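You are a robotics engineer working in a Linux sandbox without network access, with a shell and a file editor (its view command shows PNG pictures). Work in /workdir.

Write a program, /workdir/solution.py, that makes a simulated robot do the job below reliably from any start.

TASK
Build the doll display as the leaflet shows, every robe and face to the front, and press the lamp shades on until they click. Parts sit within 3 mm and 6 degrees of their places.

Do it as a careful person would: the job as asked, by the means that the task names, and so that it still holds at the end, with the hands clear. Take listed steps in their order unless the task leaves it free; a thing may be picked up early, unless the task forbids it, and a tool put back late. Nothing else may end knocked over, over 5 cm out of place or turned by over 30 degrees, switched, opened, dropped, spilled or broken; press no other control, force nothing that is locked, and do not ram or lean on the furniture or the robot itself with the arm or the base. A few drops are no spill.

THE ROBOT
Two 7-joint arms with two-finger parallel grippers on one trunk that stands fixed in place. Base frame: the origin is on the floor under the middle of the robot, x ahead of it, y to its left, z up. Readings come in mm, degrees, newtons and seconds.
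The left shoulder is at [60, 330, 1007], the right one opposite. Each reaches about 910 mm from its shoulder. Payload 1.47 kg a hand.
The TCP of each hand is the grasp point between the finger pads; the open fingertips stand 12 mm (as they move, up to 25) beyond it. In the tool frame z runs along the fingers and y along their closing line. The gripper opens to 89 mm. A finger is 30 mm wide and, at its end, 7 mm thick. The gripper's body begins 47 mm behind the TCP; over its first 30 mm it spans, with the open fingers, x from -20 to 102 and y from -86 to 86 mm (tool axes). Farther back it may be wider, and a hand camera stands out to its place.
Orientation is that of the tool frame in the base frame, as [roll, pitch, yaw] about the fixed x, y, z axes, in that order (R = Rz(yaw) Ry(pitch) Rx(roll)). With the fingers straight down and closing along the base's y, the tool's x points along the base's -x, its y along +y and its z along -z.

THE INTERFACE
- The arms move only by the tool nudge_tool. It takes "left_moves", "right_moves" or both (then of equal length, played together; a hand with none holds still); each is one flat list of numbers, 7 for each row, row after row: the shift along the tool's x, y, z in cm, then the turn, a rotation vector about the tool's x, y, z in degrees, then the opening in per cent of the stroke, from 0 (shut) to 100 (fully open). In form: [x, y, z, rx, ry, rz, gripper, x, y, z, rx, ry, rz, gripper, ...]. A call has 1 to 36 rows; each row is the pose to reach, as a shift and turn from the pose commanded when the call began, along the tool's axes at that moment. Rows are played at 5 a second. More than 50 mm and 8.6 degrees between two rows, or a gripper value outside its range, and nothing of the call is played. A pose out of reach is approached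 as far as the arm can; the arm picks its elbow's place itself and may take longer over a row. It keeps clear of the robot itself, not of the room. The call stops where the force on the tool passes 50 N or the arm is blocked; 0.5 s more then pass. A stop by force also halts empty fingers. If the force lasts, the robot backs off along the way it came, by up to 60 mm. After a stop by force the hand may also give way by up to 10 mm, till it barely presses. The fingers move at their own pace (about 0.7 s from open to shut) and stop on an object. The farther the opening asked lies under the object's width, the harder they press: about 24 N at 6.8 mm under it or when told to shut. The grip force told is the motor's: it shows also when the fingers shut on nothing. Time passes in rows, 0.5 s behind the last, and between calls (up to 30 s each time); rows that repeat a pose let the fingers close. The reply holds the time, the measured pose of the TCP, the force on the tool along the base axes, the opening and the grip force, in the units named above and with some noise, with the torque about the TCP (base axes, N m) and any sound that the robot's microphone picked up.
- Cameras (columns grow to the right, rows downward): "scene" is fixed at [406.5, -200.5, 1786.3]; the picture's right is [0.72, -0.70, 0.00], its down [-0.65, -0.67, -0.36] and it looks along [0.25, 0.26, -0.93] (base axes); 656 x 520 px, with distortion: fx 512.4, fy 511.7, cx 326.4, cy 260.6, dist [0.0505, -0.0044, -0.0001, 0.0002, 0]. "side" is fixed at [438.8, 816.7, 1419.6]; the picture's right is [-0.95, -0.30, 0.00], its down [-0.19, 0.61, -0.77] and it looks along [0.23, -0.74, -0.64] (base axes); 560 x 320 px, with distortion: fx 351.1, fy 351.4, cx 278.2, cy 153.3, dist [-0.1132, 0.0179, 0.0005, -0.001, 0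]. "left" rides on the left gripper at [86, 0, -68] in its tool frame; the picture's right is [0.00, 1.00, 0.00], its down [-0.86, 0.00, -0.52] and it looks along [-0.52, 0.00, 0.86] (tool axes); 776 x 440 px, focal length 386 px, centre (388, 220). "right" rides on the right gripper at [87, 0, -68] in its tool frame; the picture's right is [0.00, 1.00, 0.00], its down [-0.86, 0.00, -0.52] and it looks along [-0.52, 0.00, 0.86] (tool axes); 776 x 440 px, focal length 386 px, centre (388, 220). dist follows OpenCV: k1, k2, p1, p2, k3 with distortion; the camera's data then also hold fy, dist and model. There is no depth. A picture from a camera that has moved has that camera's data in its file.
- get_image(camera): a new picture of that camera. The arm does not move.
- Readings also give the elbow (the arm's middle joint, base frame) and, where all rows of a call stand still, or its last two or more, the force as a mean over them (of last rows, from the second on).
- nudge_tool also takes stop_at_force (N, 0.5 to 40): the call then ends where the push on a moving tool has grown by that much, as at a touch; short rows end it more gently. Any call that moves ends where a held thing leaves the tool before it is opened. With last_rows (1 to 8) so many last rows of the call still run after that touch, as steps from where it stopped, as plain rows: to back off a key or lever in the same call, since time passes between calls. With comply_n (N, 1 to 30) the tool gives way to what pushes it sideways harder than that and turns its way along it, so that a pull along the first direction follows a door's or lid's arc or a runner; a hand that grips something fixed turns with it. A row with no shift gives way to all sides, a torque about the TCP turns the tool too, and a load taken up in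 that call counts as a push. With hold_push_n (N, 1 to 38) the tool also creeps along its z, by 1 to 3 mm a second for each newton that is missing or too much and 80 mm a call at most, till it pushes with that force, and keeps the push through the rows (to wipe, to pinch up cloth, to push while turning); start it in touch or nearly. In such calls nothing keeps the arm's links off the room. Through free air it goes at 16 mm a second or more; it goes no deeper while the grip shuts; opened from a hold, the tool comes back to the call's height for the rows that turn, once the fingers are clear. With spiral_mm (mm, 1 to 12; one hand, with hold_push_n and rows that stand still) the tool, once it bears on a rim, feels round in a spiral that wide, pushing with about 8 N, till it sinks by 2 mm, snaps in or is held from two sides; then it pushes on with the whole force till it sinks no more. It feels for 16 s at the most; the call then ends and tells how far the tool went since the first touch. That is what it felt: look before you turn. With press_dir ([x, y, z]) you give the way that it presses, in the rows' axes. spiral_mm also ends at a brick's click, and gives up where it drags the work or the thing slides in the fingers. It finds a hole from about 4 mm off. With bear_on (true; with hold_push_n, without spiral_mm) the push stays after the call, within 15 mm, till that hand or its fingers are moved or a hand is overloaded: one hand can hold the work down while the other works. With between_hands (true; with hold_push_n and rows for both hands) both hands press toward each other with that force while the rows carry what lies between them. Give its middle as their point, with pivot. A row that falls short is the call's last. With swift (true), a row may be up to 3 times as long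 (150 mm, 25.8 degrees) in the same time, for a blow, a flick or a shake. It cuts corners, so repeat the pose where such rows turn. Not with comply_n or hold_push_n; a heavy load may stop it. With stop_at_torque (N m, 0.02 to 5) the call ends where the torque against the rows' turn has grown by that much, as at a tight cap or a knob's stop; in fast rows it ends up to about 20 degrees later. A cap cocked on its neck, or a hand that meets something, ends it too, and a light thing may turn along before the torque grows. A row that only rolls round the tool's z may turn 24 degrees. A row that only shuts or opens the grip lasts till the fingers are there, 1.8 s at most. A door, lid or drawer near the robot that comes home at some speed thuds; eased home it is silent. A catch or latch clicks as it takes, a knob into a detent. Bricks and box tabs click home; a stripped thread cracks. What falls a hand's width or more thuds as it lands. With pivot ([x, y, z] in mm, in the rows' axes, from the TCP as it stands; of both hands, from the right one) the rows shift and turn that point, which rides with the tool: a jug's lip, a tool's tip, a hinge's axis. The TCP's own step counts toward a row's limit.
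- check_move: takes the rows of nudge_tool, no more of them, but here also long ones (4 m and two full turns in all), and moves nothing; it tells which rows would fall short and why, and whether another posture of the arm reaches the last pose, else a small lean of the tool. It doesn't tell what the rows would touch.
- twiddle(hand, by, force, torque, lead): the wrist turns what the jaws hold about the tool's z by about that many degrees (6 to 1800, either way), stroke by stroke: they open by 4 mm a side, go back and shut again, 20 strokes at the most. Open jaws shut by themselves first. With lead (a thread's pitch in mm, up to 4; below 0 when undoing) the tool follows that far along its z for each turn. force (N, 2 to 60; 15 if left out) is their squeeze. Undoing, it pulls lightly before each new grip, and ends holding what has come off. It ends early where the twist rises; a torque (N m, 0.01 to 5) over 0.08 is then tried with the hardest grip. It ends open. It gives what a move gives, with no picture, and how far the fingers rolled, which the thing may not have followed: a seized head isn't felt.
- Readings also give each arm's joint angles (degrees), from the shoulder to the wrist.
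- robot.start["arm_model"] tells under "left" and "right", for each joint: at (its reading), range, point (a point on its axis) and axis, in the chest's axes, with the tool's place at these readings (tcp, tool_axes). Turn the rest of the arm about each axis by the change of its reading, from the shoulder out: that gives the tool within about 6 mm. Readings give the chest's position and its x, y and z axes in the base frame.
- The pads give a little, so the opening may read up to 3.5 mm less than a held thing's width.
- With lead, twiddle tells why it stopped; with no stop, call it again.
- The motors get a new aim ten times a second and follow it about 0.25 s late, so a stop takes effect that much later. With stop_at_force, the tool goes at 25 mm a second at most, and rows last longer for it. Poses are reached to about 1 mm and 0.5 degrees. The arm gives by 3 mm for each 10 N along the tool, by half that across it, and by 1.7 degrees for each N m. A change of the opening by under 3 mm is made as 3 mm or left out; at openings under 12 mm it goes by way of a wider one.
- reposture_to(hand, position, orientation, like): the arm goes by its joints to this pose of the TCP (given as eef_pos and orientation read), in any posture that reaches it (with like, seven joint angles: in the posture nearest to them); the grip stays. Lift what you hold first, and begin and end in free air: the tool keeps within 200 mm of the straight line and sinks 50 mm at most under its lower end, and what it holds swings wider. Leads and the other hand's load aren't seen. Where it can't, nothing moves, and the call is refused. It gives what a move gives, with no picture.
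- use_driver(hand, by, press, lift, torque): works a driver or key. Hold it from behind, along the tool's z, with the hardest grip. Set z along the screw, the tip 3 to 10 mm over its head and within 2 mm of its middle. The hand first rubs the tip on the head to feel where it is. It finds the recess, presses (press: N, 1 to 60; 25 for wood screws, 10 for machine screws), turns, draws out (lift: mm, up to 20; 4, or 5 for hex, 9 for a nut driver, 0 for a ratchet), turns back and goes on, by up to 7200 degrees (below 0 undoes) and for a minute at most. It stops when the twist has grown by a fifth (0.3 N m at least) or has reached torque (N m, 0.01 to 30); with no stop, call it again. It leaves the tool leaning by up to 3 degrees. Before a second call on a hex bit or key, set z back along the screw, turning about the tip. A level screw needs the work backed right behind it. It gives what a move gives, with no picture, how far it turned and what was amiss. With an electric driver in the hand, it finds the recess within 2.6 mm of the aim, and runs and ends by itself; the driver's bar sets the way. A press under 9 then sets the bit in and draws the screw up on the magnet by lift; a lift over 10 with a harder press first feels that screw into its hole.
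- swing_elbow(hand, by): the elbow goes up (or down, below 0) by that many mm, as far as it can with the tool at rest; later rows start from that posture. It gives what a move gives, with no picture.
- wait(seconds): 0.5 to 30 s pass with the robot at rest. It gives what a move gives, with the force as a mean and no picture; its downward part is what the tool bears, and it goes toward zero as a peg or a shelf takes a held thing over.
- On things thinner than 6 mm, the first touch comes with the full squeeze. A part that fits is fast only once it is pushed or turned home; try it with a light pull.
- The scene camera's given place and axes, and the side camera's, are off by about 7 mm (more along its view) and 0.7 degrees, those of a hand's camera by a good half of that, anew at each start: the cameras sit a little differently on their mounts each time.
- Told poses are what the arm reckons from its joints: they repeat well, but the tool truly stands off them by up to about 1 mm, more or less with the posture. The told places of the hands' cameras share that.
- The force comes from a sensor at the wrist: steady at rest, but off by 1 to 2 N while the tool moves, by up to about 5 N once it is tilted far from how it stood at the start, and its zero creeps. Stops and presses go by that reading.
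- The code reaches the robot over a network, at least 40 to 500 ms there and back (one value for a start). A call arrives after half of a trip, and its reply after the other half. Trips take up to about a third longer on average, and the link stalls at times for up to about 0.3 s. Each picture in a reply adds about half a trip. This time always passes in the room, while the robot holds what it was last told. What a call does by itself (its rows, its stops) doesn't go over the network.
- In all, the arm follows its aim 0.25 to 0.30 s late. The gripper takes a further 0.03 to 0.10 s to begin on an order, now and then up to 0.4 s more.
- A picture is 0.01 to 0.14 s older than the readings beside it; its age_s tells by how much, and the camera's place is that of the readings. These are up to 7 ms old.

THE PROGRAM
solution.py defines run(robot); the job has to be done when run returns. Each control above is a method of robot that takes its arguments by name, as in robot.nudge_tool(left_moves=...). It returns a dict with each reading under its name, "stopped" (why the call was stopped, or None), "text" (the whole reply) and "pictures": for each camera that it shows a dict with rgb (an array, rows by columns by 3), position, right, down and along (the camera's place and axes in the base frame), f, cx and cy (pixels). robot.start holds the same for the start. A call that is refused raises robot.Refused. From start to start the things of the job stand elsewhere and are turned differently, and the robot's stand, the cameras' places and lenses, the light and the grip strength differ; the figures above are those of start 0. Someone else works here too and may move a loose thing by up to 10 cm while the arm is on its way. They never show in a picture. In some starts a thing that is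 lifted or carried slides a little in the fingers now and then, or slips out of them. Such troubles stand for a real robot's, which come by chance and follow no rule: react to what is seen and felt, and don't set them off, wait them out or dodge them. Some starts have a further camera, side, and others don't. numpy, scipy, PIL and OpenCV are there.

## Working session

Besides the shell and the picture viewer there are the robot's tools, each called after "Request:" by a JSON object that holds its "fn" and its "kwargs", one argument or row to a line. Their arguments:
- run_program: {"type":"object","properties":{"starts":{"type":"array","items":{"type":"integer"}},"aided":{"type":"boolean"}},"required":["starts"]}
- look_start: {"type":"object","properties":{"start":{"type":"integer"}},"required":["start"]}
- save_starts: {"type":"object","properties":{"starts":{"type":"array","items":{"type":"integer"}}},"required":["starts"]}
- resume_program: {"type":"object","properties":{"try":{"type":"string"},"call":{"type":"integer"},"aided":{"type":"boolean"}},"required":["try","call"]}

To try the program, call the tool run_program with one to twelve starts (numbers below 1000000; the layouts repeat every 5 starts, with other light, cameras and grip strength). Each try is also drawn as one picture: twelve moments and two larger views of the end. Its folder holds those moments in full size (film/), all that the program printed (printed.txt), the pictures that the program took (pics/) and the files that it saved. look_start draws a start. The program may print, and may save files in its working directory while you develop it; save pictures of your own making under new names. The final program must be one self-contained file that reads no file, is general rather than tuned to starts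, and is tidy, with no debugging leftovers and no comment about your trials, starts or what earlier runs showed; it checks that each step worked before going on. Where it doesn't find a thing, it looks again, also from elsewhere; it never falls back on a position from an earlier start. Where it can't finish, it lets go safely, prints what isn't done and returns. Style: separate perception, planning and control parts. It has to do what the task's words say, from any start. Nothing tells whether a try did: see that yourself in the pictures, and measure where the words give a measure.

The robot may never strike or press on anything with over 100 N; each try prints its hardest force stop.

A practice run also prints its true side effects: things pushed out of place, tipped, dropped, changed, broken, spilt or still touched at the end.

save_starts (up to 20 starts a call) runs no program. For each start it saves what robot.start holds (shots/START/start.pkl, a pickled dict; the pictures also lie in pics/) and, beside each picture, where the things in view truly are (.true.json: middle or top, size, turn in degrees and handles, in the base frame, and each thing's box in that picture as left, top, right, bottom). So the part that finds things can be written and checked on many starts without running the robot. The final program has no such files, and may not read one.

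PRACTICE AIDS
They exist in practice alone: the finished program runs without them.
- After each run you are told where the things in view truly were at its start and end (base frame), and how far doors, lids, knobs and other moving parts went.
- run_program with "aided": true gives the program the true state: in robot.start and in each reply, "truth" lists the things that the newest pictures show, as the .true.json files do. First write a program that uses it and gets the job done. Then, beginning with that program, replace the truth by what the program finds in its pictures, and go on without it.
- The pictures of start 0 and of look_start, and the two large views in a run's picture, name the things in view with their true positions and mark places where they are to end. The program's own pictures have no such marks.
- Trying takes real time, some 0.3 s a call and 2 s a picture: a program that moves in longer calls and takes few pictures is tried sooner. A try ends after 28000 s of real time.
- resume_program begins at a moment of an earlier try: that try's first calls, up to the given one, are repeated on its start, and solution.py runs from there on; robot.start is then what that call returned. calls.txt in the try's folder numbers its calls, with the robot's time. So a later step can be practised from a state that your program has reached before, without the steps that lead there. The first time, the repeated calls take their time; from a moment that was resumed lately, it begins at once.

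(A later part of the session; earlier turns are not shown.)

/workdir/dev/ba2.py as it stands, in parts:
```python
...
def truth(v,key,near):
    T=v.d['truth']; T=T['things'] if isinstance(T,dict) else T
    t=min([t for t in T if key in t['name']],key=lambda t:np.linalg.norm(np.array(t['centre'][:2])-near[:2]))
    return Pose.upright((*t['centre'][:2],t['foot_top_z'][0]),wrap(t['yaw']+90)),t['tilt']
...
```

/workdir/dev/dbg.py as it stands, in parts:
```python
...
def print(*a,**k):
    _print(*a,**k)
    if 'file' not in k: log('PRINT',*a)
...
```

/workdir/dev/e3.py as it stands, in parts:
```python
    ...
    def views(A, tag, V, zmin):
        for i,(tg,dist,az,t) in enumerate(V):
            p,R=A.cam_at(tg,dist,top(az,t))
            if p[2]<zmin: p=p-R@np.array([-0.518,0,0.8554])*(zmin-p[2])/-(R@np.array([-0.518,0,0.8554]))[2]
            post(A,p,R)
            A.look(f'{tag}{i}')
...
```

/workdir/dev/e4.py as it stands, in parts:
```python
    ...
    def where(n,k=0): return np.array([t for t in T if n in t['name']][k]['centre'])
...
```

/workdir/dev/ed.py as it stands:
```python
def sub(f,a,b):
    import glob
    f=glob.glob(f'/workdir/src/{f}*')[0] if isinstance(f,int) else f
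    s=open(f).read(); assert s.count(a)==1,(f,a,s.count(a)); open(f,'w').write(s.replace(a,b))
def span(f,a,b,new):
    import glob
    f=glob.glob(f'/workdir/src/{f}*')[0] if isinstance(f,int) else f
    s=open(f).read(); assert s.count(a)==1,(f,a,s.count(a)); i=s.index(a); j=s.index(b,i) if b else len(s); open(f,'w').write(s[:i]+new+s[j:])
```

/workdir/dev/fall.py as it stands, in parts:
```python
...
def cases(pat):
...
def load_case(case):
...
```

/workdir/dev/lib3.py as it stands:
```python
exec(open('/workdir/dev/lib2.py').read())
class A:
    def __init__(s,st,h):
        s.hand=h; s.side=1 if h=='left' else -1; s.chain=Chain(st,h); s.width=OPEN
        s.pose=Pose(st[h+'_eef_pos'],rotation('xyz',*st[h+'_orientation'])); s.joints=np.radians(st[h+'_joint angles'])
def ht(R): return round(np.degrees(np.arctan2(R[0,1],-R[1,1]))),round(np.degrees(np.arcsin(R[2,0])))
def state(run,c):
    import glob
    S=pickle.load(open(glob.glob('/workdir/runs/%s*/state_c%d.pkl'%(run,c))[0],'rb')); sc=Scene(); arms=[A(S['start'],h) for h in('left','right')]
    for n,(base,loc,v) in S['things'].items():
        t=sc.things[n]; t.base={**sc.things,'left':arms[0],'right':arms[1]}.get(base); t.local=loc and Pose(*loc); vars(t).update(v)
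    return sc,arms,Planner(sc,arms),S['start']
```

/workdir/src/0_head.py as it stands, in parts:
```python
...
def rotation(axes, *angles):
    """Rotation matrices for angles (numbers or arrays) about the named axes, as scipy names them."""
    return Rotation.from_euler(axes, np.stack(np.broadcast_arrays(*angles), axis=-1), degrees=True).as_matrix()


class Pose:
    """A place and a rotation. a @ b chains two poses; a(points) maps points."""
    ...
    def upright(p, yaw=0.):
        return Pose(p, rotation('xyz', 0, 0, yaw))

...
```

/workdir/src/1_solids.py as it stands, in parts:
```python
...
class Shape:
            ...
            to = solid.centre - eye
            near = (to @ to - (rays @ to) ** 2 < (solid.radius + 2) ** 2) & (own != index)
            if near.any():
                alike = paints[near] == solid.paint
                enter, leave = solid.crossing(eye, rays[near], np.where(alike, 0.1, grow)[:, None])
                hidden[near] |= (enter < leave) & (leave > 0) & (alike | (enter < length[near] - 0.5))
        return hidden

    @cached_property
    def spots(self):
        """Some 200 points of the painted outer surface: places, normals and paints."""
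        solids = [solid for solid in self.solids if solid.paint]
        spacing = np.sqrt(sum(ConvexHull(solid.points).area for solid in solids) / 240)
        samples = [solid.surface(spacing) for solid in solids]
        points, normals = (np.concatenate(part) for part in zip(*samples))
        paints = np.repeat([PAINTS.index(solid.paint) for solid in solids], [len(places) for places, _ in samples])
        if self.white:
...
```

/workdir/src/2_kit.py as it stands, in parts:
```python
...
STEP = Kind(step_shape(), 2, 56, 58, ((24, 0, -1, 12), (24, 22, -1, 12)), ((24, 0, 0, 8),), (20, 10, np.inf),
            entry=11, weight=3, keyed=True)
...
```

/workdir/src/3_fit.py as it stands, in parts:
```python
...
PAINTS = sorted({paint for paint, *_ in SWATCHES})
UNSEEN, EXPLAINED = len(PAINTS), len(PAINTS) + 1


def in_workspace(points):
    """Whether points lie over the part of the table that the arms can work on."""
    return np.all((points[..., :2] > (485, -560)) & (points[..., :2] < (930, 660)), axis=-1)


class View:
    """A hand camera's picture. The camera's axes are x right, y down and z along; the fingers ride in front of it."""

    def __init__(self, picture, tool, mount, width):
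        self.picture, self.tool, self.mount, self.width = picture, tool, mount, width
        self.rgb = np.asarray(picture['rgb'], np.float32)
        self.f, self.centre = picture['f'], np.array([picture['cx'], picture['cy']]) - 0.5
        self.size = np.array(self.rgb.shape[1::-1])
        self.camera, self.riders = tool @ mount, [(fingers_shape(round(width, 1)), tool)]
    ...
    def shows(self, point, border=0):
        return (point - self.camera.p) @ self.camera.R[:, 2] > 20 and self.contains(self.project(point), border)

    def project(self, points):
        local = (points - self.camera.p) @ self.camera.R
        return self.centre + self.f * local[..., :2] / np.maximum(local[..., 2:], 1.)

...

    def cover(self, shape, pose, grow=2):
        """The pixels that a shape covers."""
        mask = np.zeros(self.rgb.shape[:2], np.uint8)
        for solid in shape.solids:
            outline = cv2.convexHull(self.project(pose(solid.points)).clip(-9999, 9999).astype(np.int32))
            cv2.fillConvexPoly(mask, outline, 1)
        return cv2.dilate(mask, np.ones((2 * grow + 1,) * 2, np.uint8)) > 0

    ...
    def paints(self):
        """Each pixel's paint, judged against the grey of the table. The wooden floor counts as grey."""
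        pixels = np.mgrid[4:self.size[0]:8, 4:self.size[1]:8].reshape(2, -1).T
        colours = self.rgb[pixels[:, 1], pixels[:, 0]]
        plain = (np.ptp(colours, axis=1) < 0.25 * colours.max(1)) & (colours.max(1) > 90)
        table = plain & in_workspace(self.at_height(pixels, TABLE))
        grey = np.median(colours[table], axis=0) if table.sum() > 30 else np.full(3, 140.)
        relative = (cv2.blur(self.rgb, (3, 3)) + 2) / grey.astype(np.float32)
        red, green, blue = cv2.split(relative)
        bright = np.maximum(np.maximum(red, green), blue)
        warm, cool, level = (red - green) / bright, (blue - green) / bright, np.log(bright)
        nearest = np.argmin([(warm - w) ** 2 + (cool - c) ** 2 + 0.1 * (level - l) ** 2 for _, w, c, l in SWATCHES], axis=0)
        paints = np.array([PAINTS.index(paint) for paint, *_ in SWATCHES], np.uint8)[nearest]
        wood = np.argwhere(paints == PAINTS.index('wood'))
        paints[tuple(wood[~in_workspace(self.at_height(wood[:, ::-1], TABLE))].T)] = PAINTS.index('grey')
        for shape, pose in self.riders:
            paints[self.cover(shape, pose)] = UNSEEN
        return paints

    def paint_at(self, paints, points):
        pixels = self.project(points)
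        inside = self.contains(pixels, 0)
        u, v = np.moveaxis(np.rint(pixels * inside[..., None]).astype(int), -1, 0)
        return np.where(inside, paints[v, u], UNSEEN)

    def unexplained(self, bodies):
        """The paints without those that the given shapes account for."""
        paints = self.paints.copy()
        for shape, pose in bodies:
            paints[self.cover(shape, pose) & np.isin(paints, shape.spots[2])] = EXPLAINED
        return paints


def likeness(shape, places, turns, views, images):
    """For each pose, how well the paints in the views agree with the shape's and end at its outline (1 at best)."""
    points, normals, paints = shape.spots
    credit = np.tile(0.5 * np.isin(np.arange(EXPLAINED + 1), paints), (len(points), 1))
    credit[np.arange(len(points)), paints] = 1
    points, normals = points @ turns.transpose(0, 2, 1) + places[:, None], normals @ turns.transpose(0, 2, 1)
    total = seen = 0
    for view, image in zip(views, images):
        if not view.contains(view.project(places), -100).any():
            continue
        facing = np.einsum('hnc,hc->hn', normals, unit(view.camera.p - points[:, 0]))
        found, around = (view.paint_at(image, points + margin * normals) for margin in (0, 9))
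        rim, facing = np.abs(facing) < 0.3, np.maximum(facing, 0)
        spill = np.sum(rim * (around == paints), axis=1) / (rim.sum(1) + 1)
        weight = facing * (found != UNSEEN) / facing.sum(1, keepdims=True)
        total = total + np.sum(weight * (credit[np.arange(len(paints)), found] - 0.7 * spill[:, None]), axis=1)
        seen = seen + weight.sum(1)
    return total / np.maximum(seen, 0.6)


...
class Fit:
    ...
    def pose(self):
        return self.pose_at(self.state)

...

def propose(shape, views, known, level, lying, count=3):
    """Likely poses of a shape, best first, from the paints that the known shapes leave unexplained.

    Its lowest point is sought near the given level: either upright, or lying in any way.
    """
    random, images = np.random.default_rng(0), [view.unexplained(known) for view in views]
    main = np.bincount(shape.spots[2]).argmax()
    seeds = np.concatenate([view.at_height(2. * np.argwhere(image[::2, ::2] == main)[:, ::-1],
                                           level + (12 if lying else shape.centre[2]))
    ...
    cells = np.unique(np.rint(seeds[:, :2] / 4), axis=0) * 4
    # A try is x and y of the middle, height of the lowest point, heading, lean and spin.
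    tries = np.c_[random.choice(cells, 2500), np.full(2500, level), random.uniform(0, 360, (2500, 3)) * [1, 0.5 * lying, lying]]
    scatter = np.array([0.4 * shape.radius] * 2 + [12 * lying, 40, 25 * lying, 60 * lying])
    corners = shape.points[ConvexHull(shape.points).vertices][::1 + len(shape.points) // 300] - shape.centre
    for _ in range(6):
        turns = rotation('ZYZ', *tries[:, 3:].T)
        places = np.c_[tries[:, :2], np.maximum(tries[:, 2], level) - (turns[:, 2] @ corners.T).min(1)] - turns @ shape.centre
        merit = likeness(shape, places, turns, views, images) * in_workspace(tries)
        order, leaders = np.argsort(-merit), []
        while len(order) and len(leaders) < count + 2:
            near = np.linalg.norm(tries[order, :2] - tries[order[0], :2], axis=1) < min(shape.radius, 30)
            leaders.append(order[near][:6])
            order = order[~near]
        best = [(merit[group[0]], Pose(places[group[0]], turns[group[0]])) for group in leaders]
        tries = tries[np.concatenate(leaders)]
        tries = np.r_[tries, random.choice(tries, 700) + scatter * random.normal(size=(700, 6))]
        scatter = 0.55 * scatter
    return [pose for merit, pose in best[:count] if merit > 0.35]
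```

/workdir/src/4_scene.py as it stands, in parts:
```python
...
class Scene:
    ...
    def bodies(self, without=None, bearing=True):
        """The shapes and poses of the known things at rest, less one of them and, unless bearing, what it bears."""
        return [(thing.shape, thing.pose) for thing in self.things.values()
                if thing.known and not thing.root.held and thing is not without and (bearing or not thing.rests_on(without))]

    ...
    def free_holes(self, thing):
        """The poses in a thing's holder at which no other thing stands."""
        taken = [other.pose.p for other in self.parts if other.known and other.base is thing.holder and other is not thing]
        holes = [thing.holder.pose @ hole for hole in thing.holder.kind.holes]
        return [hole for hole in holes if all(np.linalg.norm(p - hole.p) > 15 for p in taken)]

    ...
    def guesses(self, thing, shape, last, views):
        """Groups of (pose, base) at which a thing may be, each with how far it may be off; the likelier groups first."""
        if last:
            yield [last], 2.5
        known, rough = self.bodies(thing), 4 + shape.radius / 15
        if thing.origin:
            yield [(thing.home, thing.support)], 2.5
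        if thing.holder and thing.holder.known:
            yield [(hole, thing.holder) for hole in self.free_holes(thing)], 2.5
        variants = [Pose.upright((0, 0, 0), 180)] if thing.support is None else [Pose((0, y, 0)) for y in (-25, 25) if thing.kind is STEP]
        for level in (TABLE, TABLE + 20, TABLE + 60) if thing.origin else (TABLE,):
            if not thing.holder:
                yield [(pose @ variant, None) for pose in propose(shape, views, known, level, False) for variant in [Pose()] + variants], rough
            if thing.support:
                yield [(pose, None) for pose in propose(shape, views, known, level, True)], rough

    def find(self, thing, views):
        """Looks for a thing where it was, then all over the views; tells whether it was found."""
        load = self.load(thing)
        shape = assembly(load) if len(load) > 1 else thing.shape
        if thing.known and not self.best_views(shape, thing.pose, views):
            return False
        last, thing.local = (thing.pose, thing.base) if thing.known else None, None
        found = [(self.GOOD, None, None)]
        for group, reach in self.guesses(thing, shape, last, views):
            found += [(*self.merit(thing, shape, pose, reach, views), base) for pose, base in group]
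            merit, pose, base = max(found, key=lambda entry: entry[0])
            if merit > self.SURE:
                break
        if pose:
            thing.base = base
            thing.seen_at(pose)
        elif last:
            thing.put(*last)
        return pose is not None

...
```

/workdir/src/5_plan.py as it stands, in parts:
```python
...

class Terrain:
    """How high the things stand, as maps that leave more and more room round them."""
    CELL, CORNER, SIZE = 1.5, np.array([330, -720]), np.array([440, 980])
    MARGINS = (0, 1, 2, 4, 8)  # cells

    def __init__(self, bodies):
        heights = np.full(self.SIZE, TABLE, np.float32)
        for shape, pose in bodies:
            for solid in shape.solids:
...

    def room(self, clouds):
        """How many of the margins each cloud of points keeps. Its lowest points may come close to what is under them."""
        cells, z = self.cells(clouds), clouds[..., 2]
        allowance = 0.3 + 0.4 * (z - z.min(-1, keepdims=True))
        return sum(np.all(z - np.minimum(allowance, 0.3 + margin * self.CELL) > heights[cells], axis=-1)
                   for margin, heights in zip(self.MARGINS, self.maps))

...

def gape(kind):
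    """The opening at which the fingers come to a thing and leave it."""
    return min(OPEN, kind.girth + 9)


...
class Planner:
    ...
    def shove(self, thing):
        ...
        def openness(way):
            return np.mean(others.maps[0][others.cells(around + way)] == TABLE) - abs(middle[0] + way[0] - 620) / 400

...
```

```bash
cd /workdir && grep -n "\.cover(" src/*.py && python3 - <<'E'
exec(open('dev/ed.py').read())
s=open('src/5_plan.py').read(); i=s.index('class Terrain:'); j=s.index('def gape(')
terrain=s[i:j]; open('src/5_plan.py','w').write(s[:i]+s[j:])
sub(3,"def propose(shape",terrain+"def propose(shape")
sub(3,"""    def room(self, clouds):""",'''    def height(self, points):
        return self.maps[0][self.cells(points)]

    def room(self, clouds):''')
sub(5,"others.maps[0][others.cells(around + way)]","others.height(around + way)")
sub(3,"UNSEEN, EXPLAINED = len(PAINTS), len(PAINTS) + 1","UNSEEN = len(PAINTS)\nEXPLAINED = UNSEEN + 1  # added to the number of a paint that a known thing accounts for")
span(3,"    def cover(","    @cached_property",'''    def cover(self, pieces, grow=2):
        """The pixels that convex pieces cover, each given by its points."""
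        mask = np.zeros(self.rgb.shape[:2], np.uint8)
        for points in pieces:
            cv2.fillConvexPoly(mask, cv2.convexHull(self.project(points).clip(-9999, 9999).astype(np.int32)), 1)
        return cv2.dilate(mask, np.ones((2 * grow + 1,) * 2, np.uint8)) > 0

''')
sub(3,"""        for shape, pose in self.riders:
            paints[self.cover(shape, pose)] = UNSEEN
""","""        paints[self.cover(pose(solid.points) for shape, pose in self.riders for solid in shape.solids)] = UNSEEN
""")
span(3,"    def unexplained(","    points, normals = points @ turns",'''    def explained(self, bodies):
        """The paints, with those marked that the given shapes account for."""
        paints = self.paints.copy()
        for index, paint in enumerate(PAINTS):
            pieces = [pose(solid.points) for shape, pose in bodies for solid in shape.solids
                      if paint == solid.paint or (paint == 'white' and shape.white)]
            paints[self.cover(pieces) & (self.paints == index)] += EXPLAINED
        return paints


def likeness(shape, places, turns, views, images):
    """For each pose, how well the paints in the views agree with the shape's and end at its outline (1 at best)."""
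    points, normals, paints = shape.spots
    credit = np.tile(0.4 * np.isin(np.arange(EXPLAINED + len(PAINTS)), paints), (len(points), 1))
    credit[np.arange(len(points)), paints], credit[np.arange(len(points)), paints + EXPLAINED] = 1, 0.3
''')
span(3,"def propose(shape","        merit = likeness",'''def propose(shape, views, known, ground, lying, count=3):
    """Likely poses of a shape that rests on the ground, upright or lying in any way; best first.

    The search starts from where the views show paints of the shape that the known shapes don't account for.
    """
    random, images = np.random.default_rng(0), [view.explained(known) for view in views]
    cells = np.mgrid[488:930:4, -556:660:4].reshape(2, -1).T
    middles = np.c_[cells, ground.height(cells) + (10 if lying else shape.centre[2])]
    found = np.array([view.paint_at(image, middles) for view, image in zip(views, images)])
    votes = (np.isin(found, shape.spots[2]).sum(0) / (np.sum(found != UNSEEN, axis=0) + 0.5)) ** 3
    if not votes.any():
        return []
    # A try is x and y of the middle, heading, lean and spin.
    tries = np.c_[random.choice(cells, 2500, p=votes / votes.sum()), random.uniform(0, 360, (2500, 3)) * [1, 0.5 * lying, lying]]
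    scatter = np.array([0.4 * shape.radius] * 2 + [40, 25 * lying, 60 * lying])
    corners = shape.points[ConvexHull(shape.points).vertices]
    corners = corners[::1 + len(corners) // 100] - shape.centre
    for _ in range(6):
        turns = rotation('ZYZ', *tries[:, 2:].T)
        hulls = corners @ turns.transpose(0, 2, 1)
        places = np.c_[tries[:, :2], np.max(ground.height(hulls[..., :2] + tries[:, None, :2]) - hulls[..., 2], axis=1)] - turns @ shape.centre
''')
sub(3,"scatter * random.normal(size=(700, 6))","scatter * random.normal(size=(700, 5))")
sub(3,"if merit > 0.35]","if merit > 0.3]")
span(4,"        if last:\n            yield","    def find(",'''        if last:
            yield [last], 2.5
        if thing.holder and thing.holder.known:
            yield [(hole, thing.holder) for hole in self.free_holes(thing)] + [(thing.home, thing.support)] * bool(thing.origin), 2.5
        known, rough = self.bodies(thing), 4 + shape.radius / 15
        ground = Terrain(known if thing.support else [])
        variants = [Pose.upright((0, 0, 0), 180)] if thing.support is None else [Pose((0, y, 0)) for y in (-25, 25) if thing.kind is STEP]
        poses = [] if thing.holder else propose(shape, views, known, ground, False)
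        yield [(pose @ variant, None) for pose in poses for variant in [Pose()] + variants], rough
        if thing.support:
            yield [(pose, None) for pose in propose(shape, views, known, ground, True)], rough

''')
E
cat > dev/f1.py <<'E'
__name__='x'; exec(open('/workdir/dev/fall.py').read())
C=cases(sys.argv[1]); K=[int(k) for k in sys.argv[2].split(',')] if ',' in sys.argv[2] else range(int(sys.argv[2]),len(C),2); ims=[]
for k in K:
    case=C[k]; sc,arms,pl,t,views,truth=load_case(case); M=[]; _m=sc.merit; t0=time.time()
    def merit(thing,*a): r=_m(thing,*a); M.append(r); return r
    sc.merit=merit; ok=sc.find(t,views); c=t.pose(t.shape.centre)
    print(k,case[0][-2:],case[1],'%.0fs'%(time.time()-t0),'T',truth and (np.array(truth['centre']).astype(int),truth['tilt']),'F' if ok else 'x',c.astype(int),int(t.pose.tilt),'|',' '.join('%.2f@%d,%d/%d'%(m,*p(t.shape.centre)[:2],p.tilt) for m,p in sorted(M,key=lambda e:-e[0])[:3]),flush=True)
    pickle.dump((t.pose.p,t.pose.R,ok),open('/tmp/case%d.pkl'%k,'wb'))
E
export OMP_NUM_THREADS=1; (python3 dev/f1.py '037_start5[34678]' 0 > /tmp/o1 2>&1 & python3 dev/f1.py '037_start5[34678]' 1 > /tmp/o2 2>&1; wait); cat /tmp/o1 /tmp/o2 | sort -n | sed 's/array//; s/  */ /g' | cut -c1-200
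```

```text
src/3_fit.py:75:            paints[self.cover(shape, pose)] = UNSEEN
src/3_fit.py:88:            paints[self.cover(shape, pose) & np.isin(paints, shape.spots[2])] = EXPLAINED
0 53 blue body 5s T (([763, 69, 823]), 0) F [763 69 823] 0 | 0.96@763,69/0 0.45@928,-311/0 0.38@910,-381/0
1 53 purple body 4s T (([688, -28, 783]), 0) F [688 -28 784] 0 | 0.92@688,-28/0 0.50@910,-381/0 0.15@712,18/0
2 53 left stem 6s T None F [621 247 750] 91 | 0.93@621,247/91 0.42@585,260/60 0.19@750,365/165
3 53 right shade 3s T None F [ 797 -268 757] 0 | 0.77@797,-269/0 0.48@901,-370/0 0.39@933,-193/0
4 53 middle bare head 5s T (([676, -69, 770]), 61) x [659 3 836] 0 | 0.55@933,-202/161 0.44@675,60/0 0.36@921,-231/78
5 54 hatted head 5s T (([ 733, -158, 776]), 87) x [ 707 -113 844] 0 | 0.46@910,-227/63 0.45@891,-358/91 0.39@901,-297/85
6 54 crowned head 6s T (([605, -76, 752]), 88) x [635 -67 863] 0 | 0.46@911,-220/96 0.40@903,-302/101 0.40@897,-358/105
7 54 left shade 6s T None F [705 55 777] 61 | 0.73@705,55/61 0.64@703,55/0 0.64@934,-401/0
8 54 green body 4s T (([ 638, -213, 760]), 0) F [ 638 -213 760] 0 | 0.96@638,-213/0 0.36@935,-319/0 0.36@932,-407/0
9 54 left bare head 6s T (([690, -43, 770]), 65) x [670 -12 833] 0 | 0.50@927,-327/140 0.48@673,-11/0 0.42@677,120/0
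10 56 blue body 7s T (([ 805, -171, 763]), 104) x [781 -58 835] 0 | 0.60@813,-166/35 0.49@812,-171/0 0.45@929,-122/98
11 56 hatted head 6s T (([711, 80, 771]), 100) x [708 47 874] 0 | 0.53@918,-192/113 0.50@938,-118/137 0.45@924,-165/93
12 56 crowned head 5s T (([698, -37, 772]), 94) x [729 -21 877] 0 | 0.59@919,-174/101 0.52@890,-287/93 0.37@902,-248/111
13 56 left stem 6s T None F [666 207 750] 93 | 0.90@666,207/93 0.57@920,-219/60 0.45@643,208/39
14 56 left bare head 6s T (([ 737, -117, 754]), 120) F [ 739 -119 751] 86 | 0.71@739,-119/86 0.44@891,-297/85 0.44@676,103/0
15 56 middle bare head 7s T (([607, -75, 751]), 71) F [608 -75 750] 69 | 0.87@608,-75/69 0.48@679,47/0 0.46@911,-212/132
16 56 pink tree 10s T None F [593 41 756] 83 | 0.85@593,41/83 0.52@904,-281/0 0.48@594,62/6
17 57 purple body 4s T (([688, 6, 783]), 0) F [687 5 785] 0 | 0.94@687,5/0 0.07@760,23/0
18 57 left stem 6s T (([654, 285, 761]), 65) F [654 284 760] 65 | 0.93@654,284/65 0.54@930,-244/125 0.40@633,282/19
19 57 green body 8s T (([ 555, -112, 759]), 104) F [ 554 -113 762] 12 | 0.62@554,-113/12 0.61@928,-164/61 0.57@910,-237/76
20 58 crowned head 2s T (([ 699, -182, 773]), 0) F [ 698 -183 773] 0 | 0.87@698,-183/0 0.28@752,17/0 0.15@696,-234/0
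21 58 left shade 5s T None x [ 663 -118 827] 0 | 0.52@899,-383/49 0.47@914,-298/78 0.44@914,-281/0
22 58 right shade 3s T None F [ 784 -340 757] 0 | 0.88@784,-340/0 0.45@929,-207/0 0.39@896,-382/0
23 58 yellow body 5s T (([600, -26, 760]), 0) F [600 -26 760] 0 | 0.90@600,-26/0 0.37@909,-380/0 0.33@923,-296/0
24 58 green tree 9s T None F [666 372 756] 81 | 0.80@666,372/81 0.47@675,349/125 0.42@671,368/0
25 58 pink tree 9s T None F [642 89 771] 50 | 0.85@642,89/50 0.35@633,79/0 0.33@616,74/30
```

```bash
cd /workdir && cat > /tmp/q.py <<'E'
__name__='x'; exec(open('/workdir/dev/fall.py').read())
C=cases('037_start5[34678]'); sc,arms,pl,t,views,truth=load_case(C[6])
col=dict(grey=(128,128,128),black=(0,0,0),white=(255,255,255),red=(200,0,0),pink=(255,150,200),wood=(170,110,50),gold=(200,170,0),yellow=(255,255,0),blue=(0,0,255),purple=(130,0,200),green=(0,160,0))
lut=np.array([col[p] for p in PAINTS]+[(0,255,255)]+[0.3*np.array(col[p])+(0,90,90) for p in PAINTS]).astype(np.uint8)
rows=[np.hstack([v.rgb.astype(np.uint8),lut[v.explained(sc.bodies(t))]]) for v in (views[8],views[11])]
cv2.imwrite('/tmp/a.png',cv2.resize(np.vstack(rows),None,fx=.8,fy=.8,interpolation=cv2.INTER_AREA)[...,::-1])
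E
OMP_NUM_THREADS=1 python3 /tmp/q.py
```

```text
(no output)
```

View /tmp/a.png

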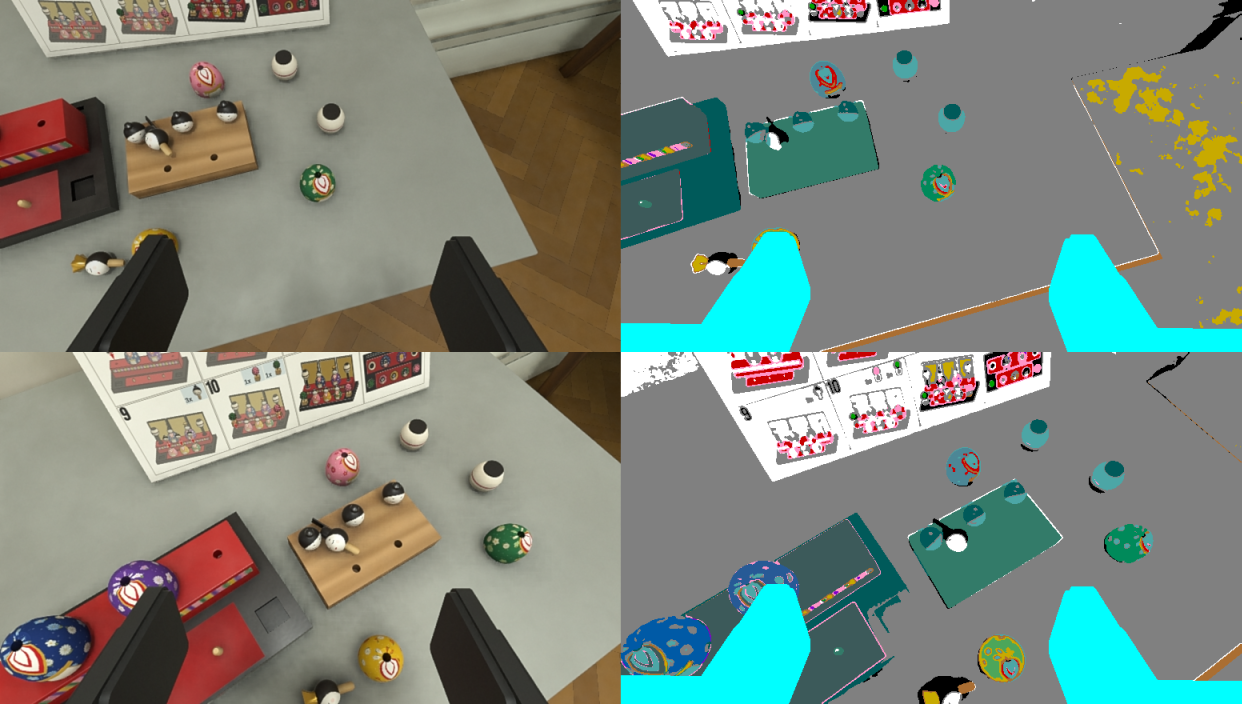

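```bash
cd /workdir && python3 - <<'E'
exec(open('dev/ed.py').read())
sub(3,"(points[..., :2] < (930, 660))","(points[..., :2] < (885, 660))")
sub(3,"np.mgrid[488:930:4","np.mgrid[488:885:4")
sub(3,"def propose(shape, views, known, ground, lying, count=3):","def propose(shape, views, known, ground, lying):")
sub(3,"""    corners = shape.points[ConvexHull(shape.points).vertices]
""","""    corners, count = shape.points[ConvexHull(shape.points).vertices], 8 if lying else 3
""")
sub(3,"""            near = np.linalg.norm(tries[order, :2] - tries[order[0], :2], axis=1) < min(shape.radius, 30)
""","""            near = np.linalg.norm(tries[order, :2] - tries[order[0], :2], axis=1) < min(shape.radius, 30)
            near &= turns[order, :, 2] @ turns[order[0], :, 2] > 0.75
""")
sub(3,"""        tries = np.r_[tries, random.choice(tries, 700) + scatter * random.normal(size=(700, 5))]""",
"""        tries = np.r_[tries, random.choice(tries, 200 * count) + scatter * random.normal(size=(200 * count, 5))]""")
sub(3,"for margin in (0, 9))","for margin in (0, min(9, 0.2 * shape.radius)))")
E
export OMP_NUM_THREADS=1; (python3 dev/f1.py '037_start5[34678]' 0 > /tmp/o1 2>&1 & python3 dev/f1.py '037_start5[34678]' 1 > /tmp/o2 2>&1; wait); cat /tmp/o1 /tmp/o2 | sort -n | sed 's/array//; s/  */ /g' | cut -c1-200
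```

```text
0 53 blue body 4s T (([763, 69, 823]), 0) F [763 69 823] 0 | 0.96@763,69/0 0.28@721,70/0
1 53 purple body 4s T (([688, -28, 783]), 0) F [688 -28 784] 0 | 0.92@688,-28/0 0.15@712,18/0
2 53 left stem 10s T None F [621 247 750] 92 | 0.93@621,247/92 0.73@624,247/80 0.56@624,248/60
3 53 right shade 3s T None F [ 797 -269 757] 0 | 0.78@797,-269/0 0.40@895,-381/0 0.38@753,-216/0
4 53 middle bare head 8s T (([676, -69, 770]), 61) x [659 3 836] 0 | 0.50@888,-368/96 0.47@890,-376/5 0.45@892,-385/161
5 54 hatted head 8s T (([ 733, -158, 776]), 87) x [ 707 -113 844] 0 | 0.45@881,-397/172 0.43@891,-350/152 0.40@881,-396/33
6 54 crowned head 10s T (([605, -76, 752]), 88) F [605 -76 750] 86 | 0.88@605,-76/86 0.66@605,-75/47 0.65@606,-72/99
7 54 left shade 9s T None F [704 56 777] 100 | 0.77@704,56/100 0.74@705,55/61 0.67@705,55/127
8 54 green body 4s T (([ 638, -213, 760]), 0) F [ 638 -213 760] 0 | 0.96@638,-213/0 0.18@646,-171/0
9 54 left bare head 10s T (([690, -43, 770]), 65) x [670 -12 833] 0 | 0.52@695,391/90 0.48@673,-11/0 0.43@731,375/20
10 56 blue body 11s T (([ 805, -171, 763]), 104) F [ 805 -172 762] 104 | 0.85@805,-172/104 0.66@808,-165/93 0.62@819,-168/132
11 56 hatted head 10s T (([711, 80, 771]), 100) x [708 47 874] 0 | 0.49@888,-290/169 0.45@882,-292/141 0.44@888,-292/31
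12 56 crowned head 9s T (([698, -37, 772]), 94) x [729 -21 877] 0 | 0.60@894,-288/137 0.60@893,-291/159 0.52@890,-288/143
13 56 left stem 10s T None F [666 207 750] 93 | 0.90@666,207/93 0.74@668,207/92 0.61@669,206/59
14 56 left bare head 11s T (([ 737, -117, 754]), 120) F [ 738 -119 753] 118 | 0.93@738,-119/118 0.92@738,-119/117 0.68@735,-119/124
15 56 middle bare head 11s T (([607, -75, 751]), 71) F [608 -75 750] 69 | 0.87@608,-75/69 0.75@610,-82/99 0.74@610,-82/95
16 56 pink tree 14s T None F [593 41 756] 83 | 0.85@593,41/83 0.61@591,38/110 0.60@580,21/49
17 57 purple body 3s T (([688, 6, 783]), 0) F [687 5 785] 0 | 0.94@687,5/0 0.07@760,23/0
18 57 left stem 9s T (([654, 285, 761]), 65) F [654 284 760] 65 | 0.93@654,284/65 0.75@656,285/115 0.44@649,286/30
19 57 green body 11s T (([ 555, -112, 759]), 104) F [ 556 -112 758] 107 | 0.95@556,-112/107 0.70@549,-111/109 0.67@549,-117/122
20 58 crowned head 2s T (([ 699, -182, 773]), 0) F [ 698 -183 773] 0 | 0.87@698,-183/0 0.28@752,17/0 0.15@696,-234/0
21 58 left shade 7s T None x [ 663 -118 827] 0 | 0.44@896,-383/122 0.43@891,-374/0 0.41@890,-371/81
22 58 right shade 3s T None F [ 784 -340 757] 0 | 0.88@784,-340/0 0.40@895,-381/0 0.25@882,-353/0
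23 58 yellow body 4s T (([600, -26, 760]), 0) F [600 -26 760] 0 | 0.90@600,-26/0 0.18@620,20/0
24 58 green tree 14s T None F [667 372 756] 82 | 0.79@667,372/82 0.60@665,371/110 0.53@681,351/78
25 58 pink tree 16s T None F [642 89 771] 50 | 0.85@642,89/50 0.57@648,92/14 0.57@649,87/136
```

```bash
cd /workdir && python3 - <<'E'
exec(open('dev/ed.py').read())
sub(3,"(points[..., :2] < (885, 660))","(points[..., :2] < (FAR, 660))")
sub(3,"np.mgrid[488:885:4","np.mgrid[488:FAR:4")
sub(3,"def in_workspace","FAR = 865  # the leaflet stands beyond this\n\n\ndef in_workspace")
s=open('src/3_fit.py').read().replace("accounts for\n\n\nFAR","accounts for\nFAR"); open('src/3_fit.py','w').write(s)
E
export OMP_NUM_THREADS=1; (python3 dev/f1.py '037_start5[34678]' 4,5,9 > /tmp/o1 2>&1 & python3 dev/f1.py '037_start5[34678]' 11,12,21 > /tmp/o2 2>&1; wait); cat /tmp/o1 /tmp/o2 | sort -n | sed 's/array//; s/  */ /g' | cut -c1-200
cat > /tmp/q.py <<'E'
__name__='x'; exec(open('/workdir/dev/fall.py').read())
C=cases('037_start5[34678]')
col=dict(grey=(128,128,128),black=(0,0,0),white=(255,255,255),red=(200,0,0),pink=(255,150,200),wood=(170,110,50),gold=(200,170,0),yellow=(255,255,0),blue=(0,0,255),purple=(130,0,200),green=(0,160,0))
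lut=np.array([col[p] for p in PAINTS]+[(0,255,255)]+[0.3*np.array(col[p])+(0,90,90) for p in PAINTS]).astype(np.uint8); rows=[]
for k in (4,9,11):
    sc,arms,pl,t,views,truth=load_case(C[k]); c=np.array(truth['centre']); vs=[v for v in views if v.shows(c,10)][:8]; ims=[]
    for v in vs:
        u,w=v.project(c).astype(int); im=np.pad(lut[v.explained(sc.bodies(t))],((50,50),(50,50),(0,0)))[w:w+100,u:u+100]
        ims.append(cv2.resize(im,(150,150),interpolation=cv2.INTER_NEAREST))
    rows.append(np.hstack(ims+[0*ims[0]]*(8-len(ims))))
cv2.imwrite('/tmp/a.png',np.vstack(rows)[...,::-1])
E
python3 /tmp/q.py
```

```text
4 53 middle bare head 9s T (([676, -69, 770]), 61) x [659 3 836] 0 | 0.44@675,60/0 0.32@662,5/0 0.31@748,386/70
5 54 hatted head 10s T (([ 733, -158, 776]), 87) F [ 733 -158 774] 87 | 0.89@733,-158/87 0.77@733,-157/81 0.66@733,-158/118
9 54 left bare head 9s T (([690, -43, 770]), 65) x [670 -12 833] 0 | 0.56@727,389/61 0.48@673,-11/0 0.42@677,120/0
11 56 hatted head 10s T (([711, 80, 771]), 100) F [711 79 770] 98 | 0.86@711,79/98 0.70@713,71/97 0.55@711,80/122
12 56 crowned head 8s T (([698, -37, 772]), 94) x [729 -21 877] 0 | 0.49@689,366/98 0.38@669,356/55 0.38@673,346/172
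21 58 left shade 7s T None x [ 663 -118 827] 0 | 0.08@657,-117/0 0.04@521,1/108 0.01@518,12/138
```

View /tmp/a.png

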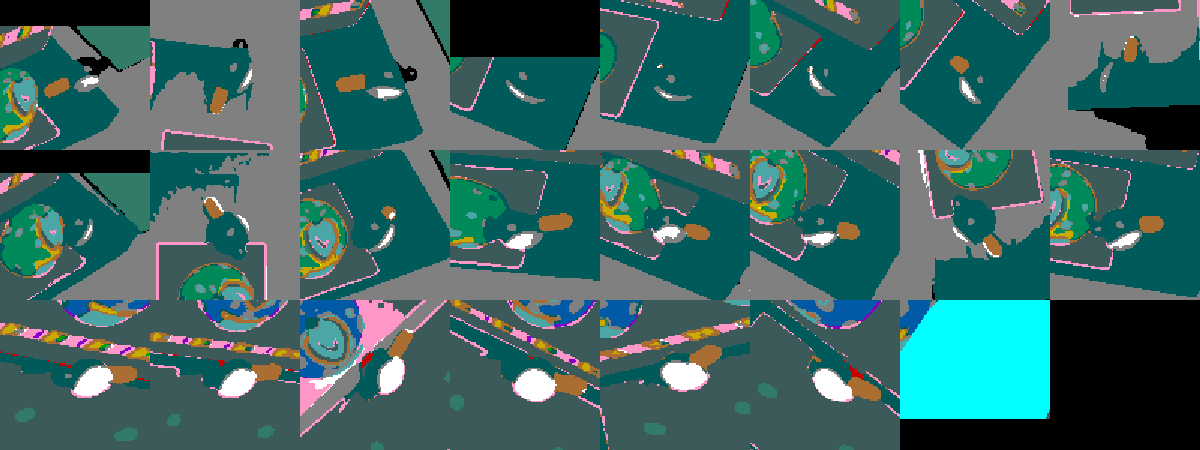

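```bash
cd /workdir && python3 - <<'E'
exec(open('dev/ed.py').read())
span(3,"    def cover(","    @cached_property",'''    def layers(self, bodies):
        """The number of the uppermost solid at each pixel, from 1 on, and the solids with their shapes in this order."""
        pieces = sorted(((pose(solid.points), solid, shape) for shape, pose in bodies for solid in shape.solids),
                        key=lambda piece: piece[0][:, 2].max())
        image = np.zeros(self.rgb.shape[:2], np.uint16)
        for number, (points, _, _) in enumerate(pieces, 1):
            cv2.fillConvexPoly(image, cv2.convexHull(self.project(points).clip(-9999, 9999).astype(np.int32)), number)
        return image, [piece[1:] for piece in pieces]

''')
sub(3,"paints[self.cover(pose(solid.points) for shape, pose in self.riders for solid in shape.solids)] = UNSEEN","paints[widened(self.layers(self.riders)[0] > 0)] = UNSEEN")
sub(3,"class View:",'''def widened(mask):
    return cv2.dilate(mask.astype(np.uint8), np.ones((5, 5), np.uint8)) > 0


class View:''')
span(3,"        paints = self.paints.copy()","def likeness",'''        paints, (layers, pieces) = self.paints.copy(), self.layers(bodies)
        for index, paint in enumerate(PAINTS):
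            shows = np.array([False] + [paint == solid.paint or (paint == 'white' and bool(shape.white)) for solid, shape in pieces])
            paints[widened(shows[layers]) & (self.paints == index)] += EXPLAINED
        return paints


''')
sub(3,"credit[np.arange(len(points)), paints], credit[np.arange(len(points)), paints + EXPLAINED] = 1, 0.3","credit[np.arange(len(points)), paints] = 1")
sub(3,"seen = seen + weight.sum(1)","seen = seen + np.sum(weight * np.where(found == paints + EXPLAINED, 0.15, 1), axis=1)")
span(3,"def propose(shape","    corners, count",'''def seeds(shape, views, images, ground, lying, last, random):
    """Tries that put a spot of the shape where the views agree on its paint, more of them near where it last was.

    A try is x and y of the middle, heading, lean and spin.
    """
    points, _, paints = shape.spots
    cells = np.mgrid[488:FAR:4, -556:660:4].reshape(2, -1).T
    places = np.c_[cells, ground.height(cells) + (10 if lying else shape.centre[2])]
    found = np.array([view.paint_at(image, places) for view, image in zip(views, images)])
    nearness = 1 if last is None else 1 / (1 + np.sum((cells - last.p[:2]) ** 2, axis=1) / 120 ** 2)
    tries = []
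    for paint in np.unique(paints):
        votes = nearness * (np.sum(found == paint, axis=0) / (np.sum(found != UNSEEN, axis=0) + 0.5)) ** 3 + 1e-12
        count = int(300 + 2000 * np.mean(paints == paint))
        angles = random.uniform(0, 360, (count, 3)) * [1, 0.5 * lying, lying]
        spots = np.einsum('nij,nj->ni', rotation('ZYZ', *angles.T), random.choice(points[paints == paint], count) - shape.centre)
        tries.append(np.c_[random.choice(cells, count, p=votes / votes.sum()) - 0.7 * spots[:, :2], angles])
    return np.concatenate(tries)


def propose(shape, views, known, ground, lying, last):
    """Likely poses of a shape that rests on the ground, upright or lying in any way; best first."""
    random, images = np.random.default_rng(0), [view.explained(known) for view in views]
    tries = seeds(shape, views, images, ground, lying, last, random)
    scatter = np.array([0.4 * shape.radius] * 2 + [40, 25 * lying, 60 * lying])
''')
sub(4,"ground, False)","ground, False, last and last[0])")
sub(4,"ground, True)","ground, True, last and last[0])")
E
export OMP_NUM_THREADS=1; (python3 dev/f1.py '037_start5[34678]' 0 > /tmp/o1 2>&1 & python3 dev/f1.py '037_start5[34678]' 1 > /tmp/o2 2>&1; wait); cat /tmp/o1 /tmp/o2 | sort -n | sed 's/array//; s/  */ /g' | cut -c1-150
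```

```text
0 53 blue body 4s T (([763, 69, 823]), 0) F [763 69 823] 0 | 0.96@763,69/0 0.28@721,70/0
1 53 purple body 4s T (([688, -28, 783]), 0) F [688 -28 784] 0 | 0.92@688,-28/0 0.15@712,18/0
2 53 left stem 11s T None F [621 247 750] 92 | 0.93@621,247/92 0.76@624,247/80 0.55@624,248/61
3 53 right shade 3s T None F [ 796 -268 757] 0 | 0.73@796,-268/0 0.38@753,-216/0
4 53 middle bare head 9s T (([676, -69, 770]), 61) x [659 3 836] 0 | 0.44@675,60/0 0.34@726,263/139 0.32@662,5/0
5 54 hatted head 12s T (([ 733, -158, 776]), 87) F [ 733 -158 774] 87 | 0.90@733,-158/87 0.60@726,-161/68 0.59@733,-159/132
6 54 crowned head 11s T (([605, -76, 752]), 88) F [605 -76 750] 86 | 0.89@605,-76/86 0.89@728,-161/83 0.83@605,-72/106
7 54 left shade 9s T None F [705 55 777] 119 | 0.92@705,55/119 0.75@705,55/57 0.73@704,56/85
8 54 green body 4s T (([ 638, -213, 760]), 0) F [ 638 -213 760] 0 | 0.97@638,-213/0 0.18@646,-171/0
9 54 left bare head 12s T (([690, -43, 770]), 65) F [689 -42 769] 66 | 0.86@689,-42/66 0.79@687,-41/153 0.74@685,-38/133
10 56 blue body 11s T (([ 805, -171, 763]), 104) F [ 807 -169 755] 140 | 0.67@807,-169/140 0.65@810,-166/122 0.62@814,-172/72
11 56 hatted head 10s T (([711, 80, 771]), 100) F [711 79 770] 98 | 0.84@711,79/98 0.66@711,78/136 0.58@712,72/123
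12 56 crowned head 10s T (([698, -37, 772]), 94) F [699 -38 771] 97 | 0.92@699,-38/97 0.92@699,-38/95 0.74@698,-34/90
13 56 left stem 11s T None F [666 207 750] 93 | 0.90@666,207/93 0.75@668,207/84 0.62@692,-39/21
14 56 left bare head 11s T (([ 737, -117, 754]), 120) F [ 738 -119 753] 118 | 0.93@738,-119/118 0.92@738,-119/119 0.71@735,-123/133
15 56 middle bare head 11s T (([607, -75, 751]), 71) F [608 -75 750] 69 | 0.87@608,-75/69 0.77@608,-76/61 0.75@609,-78/158
16 56 pink tree 14s T None F [593 41 756] 83 | 0.85@593,41/83 0.60@592,43/45 0.59@590,31/142
17 57 purple body 4s T (([688, 6, 783]), 0) F [687 5 785] 0 | 0.94@687,5/0 0.07@760,23/0
18 57 left stem 10s T (([654, 285, 761]), 65) F [654 284 760] 65 | 0.91@654,284/65 0.74@656,285/115 0.39@640,297/29
19 57 green body 11s T (([ 555, -112, 759]), 104) F [ 556 -112 758] 107 | 0.95@556,-112/107 0.69@549,-111/110 0.68@547,-117/122
20 58 crowned head 2s T (([ 699, -182, 773]), 0) F [ 698 -183 773] 0 | 0.87@698,-183/0 0.28@752,17/0 0.15@696,-234/0
21 58 left shade 7s T None x [ 663 -118 827] 0 | 0.08@657,-117/0 0.05@521,12/56 0.03@522,1/96
22 58 right shade 3s T None F [ 784 -340 757] 0 | 0.87@784,-340/0 0.15@767,-282/0
23 58 yellow body 4s T (([600, -26, 760]), 0) F [600 -26 760] 0 | 0.90@600,-26/0 0.18@620,20/0
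24 58 green tree 14s T None F [667 372 756] 82 | 0.78@667,372/82 0.55@664,361/159 0.50@682,354/101
25 58 pink tree 16s T None F [642 89 771] 50 | 0.85@642,89/50 0.55@648,96/17 0.54@654,91/157
```

```bash
cd /workdir && cat > /tmp/q.py <<'E'
__name__='x'; exec(open('/workdir/dev/fall.py').read())
C=cases('037_start5[34678]')
for k in (4,10):
    sc,arms,pl,t,views,truth=load_case(C[k]); c=np.array(truth['centre']); known=sc.bodies(t); G=Terrain(known); sh=t.shape
    im=[v.explained(known) for v in views]; rng=np.random.default_rng(0)
    tr=seeds(sh,views,im,G,True,t.pose,rng); print(k,len(tr),'seeds near',np.sum(np.linalg.norm(tr[:,:2]-c[:2],axis=1)<12))
    P=propose(sh,views,known,G,True,t.pose)
    print(' '.join('%.2f@%d,%d/%d'%(likeness(sh,p.p[None],p.R[None],views,im)[0],*p(sh.centre)[:2],p.tilt) for p in P))
    N=8000; R=rotation('ZYZ',rng.uniform(0,360,N),truth['tilt']+0*rng.uniform(0,360,N),rng.uniform(0,360,N)); pl_=c+rng.normal(size=(N,3))*1.5-R@sh.centre
    m=likeness(sh,pl_,R,views,im); b=m.argmax(); print('best at truth',m[b],[round(likeness(sh,pl_[b][None],R[b][None],[v],[i])[0],2) for v,i in zip(views,im)], sc.merit(t,sh,Pose(pl_[b],R[b]),5,views)[0])
E
OMP_NUM_THREADS=1 python3 /tmp/q.py | sed 's/np.float64//g'
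```

```text
4 2898 seeds near 46
0.44@729,264/104 0.41@724,261/116 0.39@732,270/154 0.39@711,266/56 0.35@735,270/28 0.34@718,263/147 0.33@709,270/61 0.33@711,270/54
best at truth 0.3940582591169277 [(0.0), (0.0), (0.57), (0.4), (0.33), (0.54), (0.06), (0.05), (0.1), (0.3), (0.23), (0.28)] 0.856353591160221
10 2599 seeds near 354
0.63@810,-172/136 0.61@810,-176/104 0.61@811,-170/118 0.61@811,-165/35 0.60@821,-171/89 0.59@816,-175/118 0.59@816,-176/65 0.57@808,-172/30Traceback (most recent call last):
  File "/tmp/q.py", line 10, in <module>
    m=likeness(sh,pl_,R,views,im); b=m.argmax(); print('best at truth',m[b],[round(likeness(sh,pl_[b][None],R[b][None],[v],[i])[0],2) for v,i in zip(views,im)], sc.merit(t,sh,Pose(pl_[b],R[b]),5,views)[0])
                                                                                   ~~~~~~~~~~~~~~~~~~~~~~~~~~~~~~~~~~~~~~~~~~~~^^^
IndexError: invalid index to scalar variable.
```

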